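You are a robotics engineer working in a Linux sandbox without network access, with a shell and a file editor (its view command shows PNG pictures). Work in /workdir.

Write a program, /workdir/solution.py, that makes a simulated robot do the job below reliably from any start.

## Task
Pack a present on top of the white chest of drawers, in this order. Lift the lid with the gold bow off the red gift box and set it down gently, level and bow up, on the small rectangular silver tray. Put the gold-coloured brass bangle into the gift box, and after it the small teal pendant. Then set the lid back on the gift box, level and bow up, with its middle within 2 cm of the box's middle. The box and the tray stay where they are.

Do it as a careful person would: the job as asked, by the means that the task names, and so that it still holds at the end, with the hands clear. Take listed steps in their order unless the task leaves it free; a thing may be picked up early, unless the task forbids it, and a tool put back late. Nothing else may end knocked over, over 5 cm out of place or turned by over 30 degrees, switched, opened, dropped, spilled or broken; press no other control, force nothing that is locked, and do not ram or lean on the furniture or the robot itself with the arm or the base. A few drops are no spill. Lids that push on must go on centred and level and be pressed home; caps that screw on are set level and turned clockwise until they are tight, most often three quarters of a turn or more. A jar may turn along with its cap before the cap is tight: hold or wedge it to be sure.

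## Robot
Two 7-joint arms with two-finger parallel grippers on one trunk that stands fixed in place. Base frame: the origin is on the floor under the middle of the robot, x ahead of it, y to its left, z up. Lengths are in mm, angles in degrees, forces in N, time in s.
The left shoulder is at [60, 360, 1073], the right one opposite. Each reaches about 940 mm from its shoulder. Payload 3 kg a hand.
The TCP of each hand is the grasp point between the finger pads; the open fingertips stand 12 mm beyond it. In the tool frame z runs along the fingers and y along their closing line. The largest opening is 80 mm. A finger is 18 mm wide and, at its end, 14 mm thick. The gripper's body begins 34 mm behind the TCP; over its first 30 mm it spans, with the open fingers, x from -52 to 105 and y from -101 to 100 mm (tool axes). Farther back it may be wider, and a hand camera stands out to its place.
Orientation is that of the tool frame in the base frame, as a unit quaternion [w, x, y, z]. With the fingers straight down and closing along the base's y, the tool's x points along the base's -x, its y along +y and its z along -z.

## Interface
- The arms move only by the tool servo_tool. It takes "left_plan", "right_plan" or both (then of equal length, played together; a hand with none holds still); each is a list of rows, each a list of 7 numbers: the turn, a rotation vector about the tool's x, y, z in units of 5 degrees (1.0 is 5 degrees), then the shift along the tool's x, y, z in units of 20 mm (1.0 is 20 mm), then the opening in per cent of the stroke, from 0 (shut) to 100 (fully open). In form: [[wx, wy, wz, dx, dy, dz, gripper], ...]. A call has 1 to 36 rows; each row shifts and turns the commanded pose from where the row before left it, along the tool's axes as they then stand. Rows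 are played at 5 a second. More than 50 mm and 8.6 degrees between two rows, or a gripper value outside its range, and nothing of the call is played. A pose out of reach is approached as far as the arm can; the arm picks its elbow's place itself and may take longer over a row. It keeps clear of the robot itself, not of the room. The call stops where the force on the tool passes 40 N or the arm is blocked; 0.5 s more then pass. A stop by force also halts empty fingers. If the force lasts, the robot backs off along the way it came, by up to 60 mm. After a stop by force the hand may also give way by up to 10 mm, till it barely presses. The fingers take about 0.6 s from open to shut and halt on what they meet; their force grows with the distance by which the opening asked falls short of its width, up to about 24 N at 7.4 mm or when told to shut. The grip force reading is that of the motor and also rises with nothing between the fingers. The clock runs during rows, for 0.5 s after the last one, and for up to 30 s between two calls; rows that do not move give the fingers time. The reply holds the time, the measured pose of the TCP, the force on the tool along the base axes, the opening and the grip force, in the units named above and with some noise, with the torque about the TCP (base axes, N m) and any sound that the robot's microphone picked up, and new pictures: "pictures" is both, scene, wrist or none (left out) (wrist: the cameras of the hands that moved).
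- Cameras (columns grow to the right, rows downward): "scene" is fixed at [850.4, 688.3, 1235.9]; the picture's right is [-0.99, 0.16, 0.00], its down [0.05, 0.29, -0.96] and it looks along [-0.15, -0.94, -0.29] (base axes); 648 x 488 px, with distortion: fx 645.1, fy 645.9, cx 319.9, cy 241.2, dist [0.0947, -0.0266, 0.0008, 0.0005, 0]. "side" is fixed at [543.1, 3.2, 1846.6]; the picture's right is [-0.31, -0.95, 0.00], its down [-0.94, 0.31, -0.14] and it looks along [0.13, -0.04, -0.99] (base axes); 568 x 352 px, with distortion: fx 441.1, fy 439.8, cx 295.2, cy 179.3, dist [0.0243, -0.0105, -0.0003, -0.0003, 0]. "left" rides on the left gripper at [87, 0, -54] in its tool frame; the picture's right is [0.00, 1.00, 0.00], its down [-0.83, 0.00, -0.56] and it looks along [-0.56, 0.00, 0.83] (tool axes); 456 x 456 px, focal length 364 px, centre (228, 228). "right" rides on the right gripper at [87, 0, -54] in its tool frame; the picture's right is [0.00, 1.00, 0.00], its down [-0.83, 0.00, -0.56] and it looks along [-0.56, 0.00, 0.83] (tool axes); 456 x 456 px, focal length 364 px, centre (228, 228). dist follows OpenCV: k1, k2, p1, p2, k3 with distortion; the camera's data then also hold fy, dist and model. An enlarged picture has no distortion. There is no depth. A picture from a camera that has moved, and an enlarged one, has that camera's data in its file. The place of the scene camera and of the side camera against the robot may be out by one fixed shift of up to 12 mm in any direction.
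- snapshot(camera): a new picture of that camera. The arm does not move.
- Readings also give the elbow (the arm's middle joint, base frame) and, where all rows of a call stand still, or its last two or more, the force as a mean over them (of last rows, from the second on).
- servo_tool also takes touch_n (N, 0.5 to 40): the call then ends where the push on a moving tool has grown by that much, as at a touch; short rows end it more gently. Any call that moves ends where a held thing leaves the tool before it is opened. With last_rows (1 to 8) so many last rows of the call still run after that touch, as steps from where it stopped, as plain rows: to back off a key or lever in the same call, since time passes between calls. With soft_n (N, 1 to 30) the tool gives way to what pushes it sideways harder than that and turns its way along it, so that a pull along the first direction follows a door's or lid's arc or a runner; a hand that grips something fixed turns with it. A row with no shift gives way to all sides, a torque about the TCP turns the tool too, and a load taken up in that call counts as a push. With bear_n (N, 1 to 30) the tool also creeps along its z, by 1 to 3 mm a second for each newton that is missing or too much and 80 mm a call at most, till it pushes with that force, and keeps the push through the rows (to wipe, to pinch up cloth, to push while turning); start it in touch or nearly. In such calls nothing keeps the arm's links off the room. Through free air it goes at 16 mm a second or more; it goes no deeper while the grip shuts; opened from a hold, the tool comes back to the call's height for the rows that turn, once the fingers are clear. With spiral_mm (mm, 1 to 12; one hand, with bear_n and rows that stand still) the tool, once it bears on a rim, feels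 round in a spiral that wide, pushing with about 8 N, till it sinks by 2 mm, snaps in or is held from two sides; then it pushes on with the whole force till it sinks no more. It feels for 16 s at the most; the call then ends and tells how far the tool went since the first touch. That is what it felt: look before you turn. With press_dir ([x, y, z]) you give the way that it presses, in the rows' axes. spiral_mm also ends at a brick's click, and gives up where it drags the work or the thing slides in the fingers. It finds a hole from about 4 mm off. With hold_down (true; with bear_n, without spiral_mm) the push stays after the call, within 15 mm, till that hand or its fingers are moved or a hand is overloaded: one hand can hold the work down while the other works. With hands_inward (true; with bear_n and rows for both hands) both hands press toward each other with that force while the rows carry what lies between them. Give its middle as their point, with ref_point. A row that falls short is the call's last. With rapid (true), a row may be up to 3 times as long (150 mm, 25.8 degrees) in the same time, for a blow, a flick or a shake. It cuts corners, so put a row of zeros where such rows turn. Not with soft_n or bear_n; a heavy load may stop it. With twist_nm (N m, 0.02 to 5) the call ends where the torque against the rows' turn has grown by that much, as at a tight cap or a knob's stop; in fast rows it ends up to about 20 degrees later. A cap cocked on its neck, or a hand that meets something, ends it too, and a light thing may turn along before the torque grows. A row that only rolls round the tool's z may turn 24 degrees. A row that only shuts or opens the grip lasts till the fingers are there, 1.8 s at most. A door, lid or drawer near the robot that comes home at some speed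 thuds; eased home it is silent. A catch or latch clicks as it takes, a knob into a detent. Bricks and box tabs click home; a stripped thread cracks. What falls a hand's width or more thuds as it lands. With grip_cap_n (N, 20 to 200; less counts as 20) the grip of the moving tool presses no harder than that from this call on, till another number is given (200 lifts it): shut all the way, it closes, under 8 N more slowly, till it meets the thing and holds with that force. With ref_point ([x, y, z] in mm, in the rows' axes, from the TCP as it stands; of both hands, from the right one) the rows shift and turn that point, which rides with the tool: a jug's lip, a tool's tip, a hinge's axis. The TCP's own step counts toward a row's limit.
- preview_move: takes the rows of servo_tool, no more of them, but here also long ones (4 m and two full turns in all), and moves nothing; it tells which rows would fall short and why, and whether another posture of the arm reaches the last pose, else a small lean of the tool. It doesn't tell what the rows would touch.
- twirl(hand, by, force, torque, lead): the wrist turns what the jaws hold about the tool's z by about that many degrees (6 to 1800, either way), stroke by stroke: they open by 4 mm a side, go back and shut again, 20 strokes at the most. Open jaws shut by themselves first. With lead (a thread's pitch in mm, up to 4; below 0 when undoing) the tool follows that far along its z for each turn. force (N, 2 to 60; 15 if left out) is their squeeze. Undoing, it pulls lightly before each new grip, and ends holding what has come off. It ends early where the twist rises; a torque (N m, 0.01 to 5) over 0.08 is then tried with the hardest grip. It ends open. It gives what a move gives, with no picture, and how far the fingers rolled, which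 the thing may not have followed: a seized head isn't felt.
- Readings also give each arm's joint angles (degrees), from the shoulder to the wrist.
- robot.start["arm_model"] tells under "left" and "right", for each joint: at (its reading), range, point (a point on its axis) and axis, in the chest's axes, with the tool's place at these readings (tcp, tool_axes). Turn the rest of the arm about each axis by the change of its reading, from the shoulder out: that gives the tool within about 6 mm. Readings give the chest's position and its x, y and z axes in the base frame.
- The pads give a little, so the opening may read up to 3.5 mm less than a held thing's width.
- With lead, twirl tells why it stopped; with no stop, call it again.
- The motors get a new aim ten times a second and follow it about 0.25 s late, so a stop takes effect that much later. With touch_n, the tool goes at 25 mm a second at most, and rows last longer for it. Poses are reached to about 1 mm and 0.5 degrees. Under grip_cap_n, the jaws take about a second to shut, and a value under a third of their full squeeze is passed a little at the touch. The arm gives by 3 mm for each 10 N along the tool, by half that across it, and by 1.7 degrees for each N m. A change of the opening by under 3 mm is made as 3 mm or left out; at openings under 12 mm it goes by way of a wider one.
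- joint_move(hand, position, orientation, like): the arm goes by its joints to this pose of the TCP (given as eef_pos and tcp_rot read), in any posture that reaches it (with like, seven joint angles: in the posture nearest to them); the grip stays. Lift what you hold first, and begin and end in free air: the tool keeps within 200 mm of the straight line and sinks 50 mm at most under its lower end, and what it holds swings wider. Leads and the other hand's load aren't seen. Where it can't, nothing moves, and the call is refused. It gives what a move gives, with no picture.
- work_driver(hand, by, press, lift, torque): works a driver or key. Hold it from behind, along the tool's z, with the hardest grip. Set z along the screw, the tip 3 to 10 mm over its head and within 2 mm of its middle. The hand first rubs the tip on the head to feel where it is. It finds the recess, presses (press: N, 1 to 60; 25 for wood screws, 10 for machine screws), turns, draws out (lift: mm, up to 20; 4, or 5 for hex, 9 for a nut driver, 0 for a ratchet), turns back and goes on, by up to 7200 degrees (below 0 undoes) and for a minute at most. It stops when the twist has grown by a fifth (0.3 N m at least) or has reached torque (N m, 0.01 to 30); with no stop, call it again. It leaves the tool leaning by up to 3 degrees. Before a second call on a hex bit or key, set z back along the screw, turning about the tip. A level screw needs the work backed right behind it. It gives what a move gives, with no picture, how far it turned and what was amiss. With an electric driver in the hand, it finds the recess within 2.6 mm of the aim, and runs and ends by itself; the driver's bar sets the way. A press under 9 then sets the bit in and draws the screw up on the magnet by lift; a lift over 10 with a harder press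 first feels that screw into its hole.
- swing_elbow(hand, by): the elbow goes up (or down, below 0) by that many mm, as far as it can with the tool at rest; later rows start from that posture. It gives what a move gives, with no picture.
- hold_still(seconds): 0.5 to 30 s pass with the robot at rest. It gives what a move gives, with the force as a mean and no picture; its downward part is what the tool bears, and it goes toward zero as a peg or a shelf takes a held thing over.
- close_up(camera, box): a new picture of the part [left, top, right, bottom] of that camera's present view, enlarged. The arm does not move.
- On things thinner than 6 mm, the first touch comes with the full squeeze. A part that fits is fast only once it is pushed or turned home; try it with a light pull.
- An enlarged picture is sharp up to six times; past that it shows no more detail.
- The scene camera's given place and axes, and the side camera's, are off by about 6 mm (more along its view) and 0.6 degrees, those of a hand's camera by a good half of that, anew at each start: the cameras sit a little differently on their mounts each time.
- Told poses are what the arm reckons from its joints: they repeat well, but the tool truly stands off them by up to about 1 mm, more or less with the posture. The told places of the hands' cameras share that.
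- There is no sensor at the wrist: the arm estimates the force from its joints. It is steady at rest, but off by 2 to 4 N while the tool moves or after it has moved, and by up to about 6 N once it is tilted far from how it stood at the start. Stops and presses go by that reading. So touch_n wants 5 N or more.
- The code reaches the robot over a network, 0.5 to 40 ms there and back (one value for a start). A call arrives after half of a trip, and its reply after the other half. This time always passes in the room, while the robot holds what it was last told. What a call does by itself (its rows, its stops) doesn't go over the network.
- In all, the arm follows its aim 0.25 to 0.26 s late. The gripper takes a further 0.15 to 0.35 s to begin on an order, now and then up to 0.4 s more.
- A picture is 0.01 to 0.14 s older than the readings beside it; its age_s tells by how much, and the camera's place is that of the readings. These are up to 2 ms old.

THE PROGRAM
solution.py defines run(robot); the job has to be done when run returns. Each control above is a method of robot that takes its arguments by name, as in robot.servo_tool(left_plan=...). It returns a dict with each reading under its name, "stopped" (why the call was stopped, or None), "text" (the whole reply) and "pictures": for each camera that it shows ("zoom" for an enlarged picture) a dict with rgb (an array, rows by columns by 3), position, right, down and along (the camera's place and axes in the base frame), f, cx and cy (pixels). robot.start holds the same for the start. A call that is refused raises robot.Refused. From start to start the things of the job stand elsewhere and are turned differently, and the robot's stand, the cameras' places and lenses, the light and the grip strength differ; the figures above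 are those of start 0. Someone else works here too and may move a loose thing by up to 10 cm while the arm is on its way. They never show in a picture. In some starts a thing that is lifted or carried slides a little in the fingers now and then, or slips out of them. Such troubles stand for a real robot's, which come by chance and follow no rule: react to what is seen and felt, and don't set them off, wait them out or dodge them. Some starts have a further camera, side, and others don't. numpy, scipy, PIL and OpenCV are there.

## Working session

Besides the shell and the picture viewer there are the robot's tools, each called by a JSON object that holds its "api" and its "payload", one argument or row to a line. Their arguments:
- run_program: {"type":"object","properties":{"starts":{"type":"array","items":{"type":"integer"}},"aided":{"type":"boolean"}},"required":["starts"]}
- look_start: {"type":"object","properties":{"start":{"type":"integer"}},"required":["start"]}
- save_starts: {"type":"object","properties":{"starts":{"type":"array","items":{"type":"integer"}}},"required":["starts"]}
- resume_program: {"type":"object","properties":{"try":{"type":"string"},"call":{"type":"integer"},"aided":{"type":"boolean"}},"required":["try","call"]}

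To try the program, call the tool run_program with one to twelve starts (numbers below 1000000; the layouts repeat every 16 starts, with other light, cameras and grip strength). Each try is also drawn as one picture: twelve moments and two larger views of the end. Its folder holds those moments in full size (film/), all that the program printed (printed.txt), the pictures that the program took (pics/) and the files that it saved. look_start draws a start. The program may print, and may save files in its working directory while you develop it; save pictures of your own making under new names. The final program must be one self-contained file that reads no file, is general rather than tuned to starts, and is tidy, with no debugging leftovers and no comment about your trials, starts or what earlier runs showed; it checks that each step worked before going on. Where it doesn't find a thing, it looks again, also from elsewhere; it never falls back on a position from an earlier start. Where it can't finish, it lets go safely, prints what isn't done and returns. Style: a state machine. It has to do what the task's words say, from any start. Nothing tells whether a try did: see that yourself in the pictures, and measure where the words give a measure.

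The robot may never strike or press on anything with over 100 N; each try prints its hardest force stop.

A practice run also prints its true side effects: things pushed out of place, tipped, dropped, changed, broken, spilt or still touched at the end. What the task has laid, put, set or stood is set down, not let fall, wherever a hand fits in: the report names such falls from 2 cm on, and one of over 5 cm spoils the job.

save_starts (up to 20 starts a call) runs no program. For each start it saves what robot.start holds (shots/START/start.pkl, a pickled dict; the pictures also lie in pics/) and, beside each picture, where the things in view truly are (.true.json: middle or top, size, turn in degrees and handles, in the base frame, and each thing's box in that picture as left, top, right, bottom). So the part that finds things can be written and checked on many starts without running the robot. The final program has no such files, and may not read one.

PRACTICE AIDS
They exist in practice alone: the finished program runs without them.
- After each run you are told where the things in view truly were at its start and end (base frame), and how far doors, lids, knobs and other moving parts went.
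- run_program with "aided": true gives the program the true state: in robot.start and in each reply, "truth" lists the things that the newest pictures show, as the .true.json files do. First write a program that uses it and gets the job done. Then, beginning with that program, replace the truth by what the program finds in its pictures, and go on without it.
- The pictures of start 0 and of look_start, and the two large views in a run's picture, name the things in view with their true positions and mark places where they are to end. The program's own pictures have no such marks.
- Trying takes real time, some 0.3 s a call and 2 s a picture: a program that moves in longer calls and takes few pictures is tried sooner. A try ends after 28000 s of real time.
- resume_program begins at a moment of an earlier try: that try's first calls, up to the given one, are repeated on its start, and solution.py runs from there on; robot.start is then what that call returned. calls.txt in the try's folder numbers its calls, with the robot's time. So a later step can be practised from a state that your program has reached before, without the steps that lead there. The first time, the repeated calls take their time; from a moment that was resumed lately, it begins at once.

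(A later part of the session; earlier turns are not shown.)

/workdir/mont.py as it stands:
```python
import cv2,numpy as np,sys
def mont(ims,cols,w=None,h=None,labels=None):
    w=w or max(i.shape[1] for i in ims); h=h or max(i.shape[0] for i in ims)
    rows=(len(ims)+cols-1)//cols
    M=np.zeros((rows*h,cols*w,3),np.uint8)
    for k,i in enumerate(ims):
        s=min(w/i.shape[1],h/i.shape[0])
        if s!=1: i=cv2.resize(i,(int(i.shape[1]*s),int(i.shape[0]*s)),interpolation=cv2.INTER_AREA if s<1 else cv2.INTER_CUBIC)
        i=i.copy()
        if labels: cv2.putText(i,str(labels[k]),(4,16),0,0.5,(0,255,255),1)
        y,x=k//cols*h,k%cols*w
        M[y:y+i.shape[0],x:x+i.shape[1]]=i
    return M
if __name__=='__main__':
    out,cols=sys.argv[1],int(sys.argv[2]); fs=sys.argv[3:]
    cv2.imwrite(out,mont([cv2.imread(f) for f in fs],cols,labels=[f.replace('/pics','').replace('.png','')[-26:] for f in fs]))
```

{"api": "run_program", "payload": {
  "starts": [0,1,6,9],
  "aided": true
}}

```text
start 0: the program ran to its end; ended at 18 s after 12 calls; force stops 0; side effects: none; picture: runs/005_start0/film.png
truly, at the start (base frame, mm): box lid middle [832.0, -75.0, 892.0], turned 180.0 degrees; silver tray top [903.0, 53.0, 864.0], turned -3.0 degrees; brass bangle middle [630.0, -103.0, 868.0], turned 165.0 degrees; gift box middle [832.0, -75.0, 876.0], turned 180.0 degrees; teal resin pendant middle [905.0, -280.0, 863.0], turned 108.0 degrees; kitchen scale tare button middle [634.0, 225.0, 879.0], slid to -0.0 (shut 0.0, open 2.0); kitchen scale middle [720.0, 280.0, 869.0], turned -90.0 degrees; rubber stamp middle [704.0, -300.0, 899.0], turned -90.0 degrees; bottom left small parts cabinet drawer middle [965.0, 95.0, 1160.0], slid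 to 0.0 (shut 0.0, open 125.0); silver display tray middle [903.0, 53.0, 864.0], turned -3.0 degrees; bottom second small parts cabinet drawer middle [965.0, -2.0, 1160.0], slid to 0.0 (shut 0.0, open 125.0); middle left small parts cabinet drawer middle [965.0, 95.0, 1257.0], slid to 0.0 (shut 0.0, open 125.0); ink pad middle [754.0, -420.0, 868.0], turned -90.0 degrees; top chest drawer middle [741.0, -50.0, 730.0], slid to 0.0 (shut 0.0, open 373.0); middle second small parts cabinet drawer middle [965.0, -2.0, 1257.0], slid to 0.0 (shut 0.0, open 125.0)
truly, at the end (base frame, mm): box lid middle [832.0, -75.0, 892.0], turned 180.0 degrees; silver tray top [903.0, 53.0, 864.0], turned -3.0 degrees; brass bangle middle [630.0, -103.0, 868.0], turned 165.0 degrees; gift box middle [832.0, -75.0, 876.0], turned 180.0 degrees; teal resin pendant middle [905.0, -280.0, 863.0], turned 108.0 degrees; silver display tray middle [903.0, 53.0, 864.0], turned -3.0 degrees; top chest drawer middle [741.0, -50.0, 730.0], slid to 0.0 (shut 0.0, open 373.0); bottom third small parts cabinet drawer middle [965.0, -99.0, 1160.0], slid to 0.0 (shut 0.0, open 125.0); rubber stamp middle [704.0, -300.0, 899.0], turned -90.0 degrees; bottom second small parts cabinet drawer middle [965.0, -2.0, 1160.0], slid to 0.0 (shut 0.0, open 125.0); bottom right small parts cabinet drawer middle [965.0, -196.0, 1160.0], slid to 0.0 (shut 0.0, open 125.0); bottom left small parts cabinet drawer middle [965.0, 95.0, 1160.0], slid to 0.0 (shut 0.0, open 125.0); middle third small parts cabinet drawer middle [965.0, -99.0, 1257.0], slid to 0.0 (shut 0.0, open 125.0); order card middle [970.0, 200.0, 860.0], turned 180.0 degrees; middle second small parts cabinet drawer middle [965.0, -2.0, 1257.0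], slid to 0.0 (shut 0.0, open 125.0); kitchen scale tare button middle [634.0, 225.0, 879.0], slid to -0.0 (shut 0.0, open 2.0)
truly, parts that move: kitchen scale tare button slides from 0 (shut) to 2 (open) mm: -0 at the start, -0 to -0 on the way, -0 at the end; bottom left small parts cabinet drawer slides from 0 (shut) to 125 (open) mm: 0 at the start, 0 to 0 on the way, 0 at the end; bottom second small parts cabinet drawer slides from 0 (shut) to 125 (open) mm: 0 at the start, 0 to 0 on the way, 0 at the end; middle left small parts cabinet drawer slides from 0 (shut) to 125 (open) mm: 0 at the start, 0 to 0 on the way, 0 at the end; top chest drawer slides from 0 (shut) to 373 (open) mm: 0 at the start, 0 to 0 on the way, 0 at the end; middle second small parts cabinet drawer slides from 0 (shut) to 125 (open) mm: 0 at the start, 0 to 0 on the way, 0 at the end; bottom right small parts cabinet drawer slides from 0 (shut) to 125 (open) mm: 0 at the start, 0 to 0 on the way, 0 at the end; middle right small parts cabinet drawer slides from 0 (shut) to 125 (open) mm: 0 at the start, 0 to 0 on the way, 0 at the end

start 1: the program ran to its end; ended at 17 s after 12 calls; force stops 0; side effects: none; picture: runs/005_start1/film.png
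truly, at the start (base frame, mm): box lid middle [907.0, -75.0, 892.0], turned -180.0 degrees; silver tray top [644.0, 74.0, 864.0], turned -37.0 degrees; brass bangle middle [984.0, -263.0, 868.0], turned 80.0 degrees; gift box middle [907.0, -75.0, 876.0], turned -180.0 degrees; teal resin pendant middle [620.0, -223.0, 863.0], turned 163.0 degrees; kitchen scale tare button middle [634.0, 225.0, 879.0], slid to -0.0 (shut 0.0, open 2.0); silver display tray middle [644.0, 74.0, 864.0], turned -37.0 degrees; kitchen scale middle [720.0, 280.0, 869.0], turned -90.0 degrees; rubber stamp middle [779.0, -300.0, 899.0], turned -90.0 degrees; ink pad middle [829.0, -420.0, 868.0], turned -90.0 degrees; bottom left small parts cabinet drawer middle [965.0, 96.0, 1160.0], slid to 0.0 (shut 0.0, open 125.0); bottom right small parts cabinet drawer middle [965.0, -196.0, 1160.0], slid to 0.0 (shut 0.0, open 125.0); middle right small parts cabinet drawer middle [965.0, -196.0, 1257.0], slid to 0.0 (shut 0.0, open 125.0); middle left small parts cabinet drawer middle [965.0, 96.0, 1257.0], slid to 0.0 (shut 0.0, open 125.0); pencil middle [933.0, -424.0, 949.0], turned -29.0 degrees; bottom second small parts cabinet drawer middle [965.0, -1.0, 1160.0], slid to 0.0 (shut 0.0, open 125.0)
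truly, at the end (base frame, mm): box lid middle [907.0, -75.0, 892.0], turned -180.0 degrees; silver tray top [644.0, 74.0, 864.0], turned -37.0 degrees; brass bangle middle [984.0, -263.0, 868.0], turned 80.0 degrees; gift box middle [907.0, -75.0, 876.0], turned -180.0 degrees; teal resin pendant middle [620.0, -223.0, 863.0], turned 163.0 degrees; bottom third small parts cabinet drawer middle [965.0, -98.0, 1160.0], slid to 0.0 (shut 0.0, open 125.0); bottom second small parts cabinet drawer middle [965.0, -1.0, 1160.0], slid to 0.0 (shut 0.0, open 125.0); bottom right small parts cabinet drawer middle [965.0, -196.0, 1160.0], slid to 0.0 (shut 0.0, open 125.0); rubber stamp middle [779.0, -300.0, 899.0], turned -90.0 degrees; top chest drawer middle [741.0, -50.0, 730.0], slid to 0.0 (shut 0.0, open 373.0); bottom left small parts cabinet drawer middle [965.0, 96.0, 1160.0], slid to 0.0 (shut 0.0, open 125.0); silver display tray middle [644.0, 74.0, 864.0], turned -37.0 degrees; middle third small parts cabinet drawer middle [965.0, -98.0, 1257.0], slid to 0.0 (shut 0.0, open 125.0); order card middle [970.0, 200.0, 860.0], turned -180.0 degrees; middle second small parts cabinet drawer middle [965.0, -1.0, 1257.0], slid to 0.0 (shut 0.0, open 125.0); middle right small parts cabinet drawer middle [965.0, -196.0, 1257.0], slid to 0.0 (shut 0.0, open 125.0)
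truly, parts that move: kitchen scale tare button slides from 0 (shut) to 2 (open) mm: -0 at the start, -0 to -0 on the way, -0 at the end; bottom left small parts cabinet drawer slides from 0 (shut) to 125 (open) mm: 0 at the start, 0 to 0 on the way, 0 at the end; bottom right small parts cabinet drawer slides from 0 (shut) to 125 (open) mm: 0 at the start, 0 to 0 on the way, 0 at the end; middle right small parts cabinet drawer slides from 0 (shut) to 125 (open) mm: 0 at the start, 0 to 0 on the way, 0 at the end; middle left small parts cabinet drawer slides from 0 (shut) to 125 (open) mm: 0 at the start, 0 to 0 on the way, 0 at the end; bottom second small parts cabinet drawer slides from 0 (shut) to 125 (open) mm: 0 at the start, 0 to 0 on the way, 0 at the end; bottom third small parts cabinet drawer slides from 0 (shut) to 125 (open) mm: 0 at the start, 0 to 0 on the way, 0 at the end; middle third small parts cabinet drawer slides from 0 (shut) to 125 (open) mm: 0 at the start, 0 to 0 on the way, 0 at the end

start 6: the program ran to its end; ended at 18 s after 12 calls; force stops 0; side effects: none; picture: runs/005_start6/film.png
truly, at the start (base frame, mm): box lid middle [807.0, -25.0, 892.0], turned 180.0 degrees; silver tray top [889.0, 117.0, 864.0], turned 100.0 degrees; brass bangle middle [937.0, -270.0, 868.0], turned -102.0 degrees; gift box middle [807.0, -25.0, 876.0], turned 180.0 degrees; teal resin pendant middle [630.0, 21.0, 863.0], turned 42.0 degrees; silver hook clasp middle [877.0, 152.0, 1230.0], turned -100.0 degrees; kitchen scale tare button middle [584.0, 275.0, 879.0], slid to -0.0 (shut 0.0, open 2.0); bottom left small parts cabinet drawer middle [915.0, 145.0, 1160.0], slid to 0.0 (shut 0.0, open 125.0); bottom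 right small parts cabinet drawer middle [915.0, -146.0, 1160.0], slid to 0.0 (shut 0.0, open 125.0); rubber stamp middle [679.0, -250.0, 899.0], turned -90.0 degrees; middle right small parts cabinet drawer middle [915.0, -146.0, 1257.0], slid to 0.0 (shut 0.0, open 125.0); kitchen scale middle [670.0, 330.0, 869.0], turned -90.0 degrees; middle left small parts cabinet drawer middle [915.0, 145.0, 1257.0], slid to 0.0 (shut 0.0, open 125.0); bottom second small parts cabinet drawer middle [915.0, 48.0, 1160.0], slid to 0.0 (shut 0.0, open 125.0); middle second small parts cabinet drawer middle [915.0, 48.0, 1257.0], slid to 0.0 (shut 0.0, open 125.0); top right small parts cabinet drawer middle [915.0, -146.0, 1354.0], slid to 0.0 (shut 0.0, open 125.0)
truly, at the end (base frame, mm): box lid middle [807.0, -25.0, 892.0], turned 180.0 degrees; silver tray top [889.0, 117.0, 864.0], turned 100.0 degrees; brass bangle middle [937.0, -270.0, 868.0], turned -102.0 degrees; teal resin pendant middle [630.0, 21.0, 863.0], turned 42.0 degrees; silver display tray middle [889.0, 117.0, 864.0], turned 100.0 degrees; bottom third small parts cabinet drawer middle [915.0, -49.0, 1160.0], slid to 0.0 (shut 0.0, open 125.0); bottom second small parts cabinet drawer middle [915.0, 48.0, 1160.0], slid to 0.0 (shut 0.0, open 125.0); top chest drawer middle [691.0, 0.0, 730.0], slid to 0.0 (shut 0.0, open 373.0); rubber stamp middle [679.0, -250.0, 899.0], turned -90.0 degrees; bottom right small parts cabinet drawer middle [915.0, -146.0, 1160.0], slid to 0.0 (shut 0.0, open 125.0); bottom left small parts cabinet drawer middle [915.0, 145.0, 1160.0], slid to 0.0 (shut 0.0, open 125.0); kitchen scale middle [670.0, 330.0, 869.0], turned -90.0 degrees; kitchen scale tare button middle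 [584.0, 275.0, 879.0], slid to -0.0 (shut 0.0, open 2.0); middle third small parts cabinet drawer middle [915.0, -49.0, 1257.0], slid to 0.0 (shut 0.0, open 125.0); order card middle [920.0, 250.0, 860.0], turned 180.0 degrees; middle second small parts cabinet drawer middle [915.0, 48.0, 1257.0], slid to 0.0 (shut 0.0, open 125.0)
truly, parts that move: kitchen scale tare button slides from 0 (shut) to 2 (open) mm: -0 at the start, -0 to -0 on the way, -0 at the end; bottom left small parts cabinet drawer slides from 0 (shut) to 125 (open) mm: 0 at the start, 0 to 0 on the way, 0 at the end; bottom right small parts cabinet drawer slides from 0 (shut) to 125 (open) mm: 0 at the start, 0 to 0 on the way, 0 at the end; middle right small parts cabinet drawer slides from 0 (shut) to 125 (open) mm: 0 at the start, 0 to 0 on the way, 0 at the end; middle left small parts cabinet drawer slides from 0 (shut) to 125 (open) mm: 0 at the start, 0 to 0 on the way, 0 at the end; bottom second small parts cabinet drawer slides from 0 (shut) to 125 (open) mm: 0 at the start, 0 to 0 on the way, 0 at the end; middle second small parts cabinet drawer slides from 0 (shut) to 125 (open) mm: 0 at the start, 0 to 0 on the way, 0 at the end; top right small parts cabinet drawer slides from 0 (shut) to 125 (open) mm: 0 at the start, 0 to 0 on the way, 0 at the end

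start 9: the program ran to its end; ended at 19 s after 12 calls; force stops 0; side effects: none; picture: runs/005_start9/film.png
truly, at the start (base frame, mm): box lid middle [749.0, 31.0, 892.0], turned 180.0 degrees; silver tray top [664.0, 163.0, 864.0], turned 8.0 degrees; brass bangle middle [931.0, -103.0, 868.0], turned -39.0 degrees; gift box middle [749.0, 31.0, 876.0], turned 180.0 degrees; teal resin pendant middle [616.0, 40.0, 863.0], turned 103.0 degrees; rubber stamp middle [620.0, -194.0, 899.0], turned -90.0 degrees; bottom right small parts cabinet drawer middle [915.0, -146.0, 1160.0], slid to 0.0 (shut 0.0, open 125.0); ink pad middle [670.0, -314.0, 868.0], turned -90.0 degrees; middle right small parts cabinet drawer middle [915.0, -146.0, 1257.0], slid to 0.0 (shut 0.0, open 125.0); bottom third small parts cabinet drawer middle [915.0, -49.0, 1160.0], slid to 0.0 (shut 0.0, open 125.0); kitchen scale tare button middle [584.0, 275.0, 879.0], slid to -0.0 (shut 0.0, open 2.0); middle third small parts cabinet drawer middle [915.0, -49.0, 1257.0], slid to 0.0 (shut 0.0, open 125.0); silver display tray middle [664.0, 163.0, 864.0], turned 8.0 degrees; kitchen scale middle [670.0, 330.0, 869.0], turned -90.0 degrees; pencil middle [883.0, -374.0, 949.0], turned -29.0 degrees; bottom second small parts cabinet drawer middle [915.0, 48.0, 1160.0], slid to 0.0 (shut 0.0, open 125.0)
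truly, at the end (base frame, mm): box lid middle [749.0, 31.0, 892.0], turned 180.0 degrees; silver tray top [664.0, 163.0, 864.0], turned 8.0 degrees; brass bangle middle [931.0, -103.0, 868.0], turned -39.0 degrees; gift box middle [749.0, 31.0, 876.0], turned 180.0 degrees; teal resin pendant middle [616.0, 40.0, 863.0], turned 103.0 degrees; silver display tray middle [664.0, 163.0, 864.0], turned 8.0 degrees; top chest drawer middle [691.0, 0.0, 730.0], slid to 0.0 (shut 0.0, open 373.0); rubber stamp middle [620.0, -194.0, 899.0], turned -90.0 degrees; bottom second small parts cabinet drawer middle [915.0, 48.0, 1160.0], slid to 0.0 (shut 0.0, open 125.0); bottom third small parts cabinet drawer middle [915.0, -49.0, 1160.0], slid to 0.0 (shut 0.0, open 125.0); kitchen scale tare button middle [584.0, 275.0, 879.0], slid to -0.0 (shut 0.0, open 2.0); bottom left small parts cabinet drawer middle [915.0, 145.0, 1160.0], slid to 0.0 (shut 0.0, open 125.0); kitchen scale middle [670.0, 330.0, 869.0], turned -90.0 degrees; order card middle [920.0, 250.0, 860.0], turned 180.0 degrees; bottom right small parts cabinet drawer middle [915.0, -146.0, 1160.0], slid to 0.0 (shut 0.0, open 125.0); middle second small parts cabinet drawer middle [915.0, 48.0, 1257.0], slid to 0.0 (shut 0.0, open 125.0)
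truly, parts that move: bottom right small parts cabinet drawer slides from 0 (shut) to 125 (open) mm: 0 at the start, 0 to 0 on the way, 0 at the end; middle right small parts cabinet drawer slides from 0 (shut) to 125 (open) mm: 0 at the start, 0 to 0 on the way, 0 at the end; bottom third small parts cabinet drawer slides from 0 (shut) to 125 (open) mm: 0 at the start, 0 to 0 on the way, 0 at the end; kitchen scale tare button slides from 0 (shut) to 2 (open) mm: -0 at the start, -0 to -0 on the way, -0 at the end; middle third small parts cabinet drawer slides from 0 (shut) to 125 (open) mm: 0 at the start, 0 to 0 on the way, 0 at the end; bottom second small parts cabinet drawer slides from 0 (shut) to 125 (open) mm: 0 at the start, 0 to 0 on the way, 0 at the end; bottom left small parts cabinet drawer slides from 0 (shut) to 125 (open) mm: 0 at the start, 0 to 0 on the way, 0 at the end; middle left small parts cabinet drawer slides from 0 (shut) to 125 (open) mm: 0 at the start, 0 to 0 on the way, 0 at the end
```

```bash
cd /workdir; python3 - <<'E'
import pickle,cv2
from mont import mont
ims=[]
for s in [0,1,6,9]:
    D=pickle.load(open(f'runs/005_start{s}/data.pkl','rb'))
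    for r in D[1:]:
        ims.append(list(r['pictures'].values())[0]['rgb'][...,::-1])
print([k for k in D[1]])
cv2.imwrite('v/a.png',mont(ims,5,380,380))
E
```

```text
['stopped', 'text', 'taken', 'truth', 'pictures']
```

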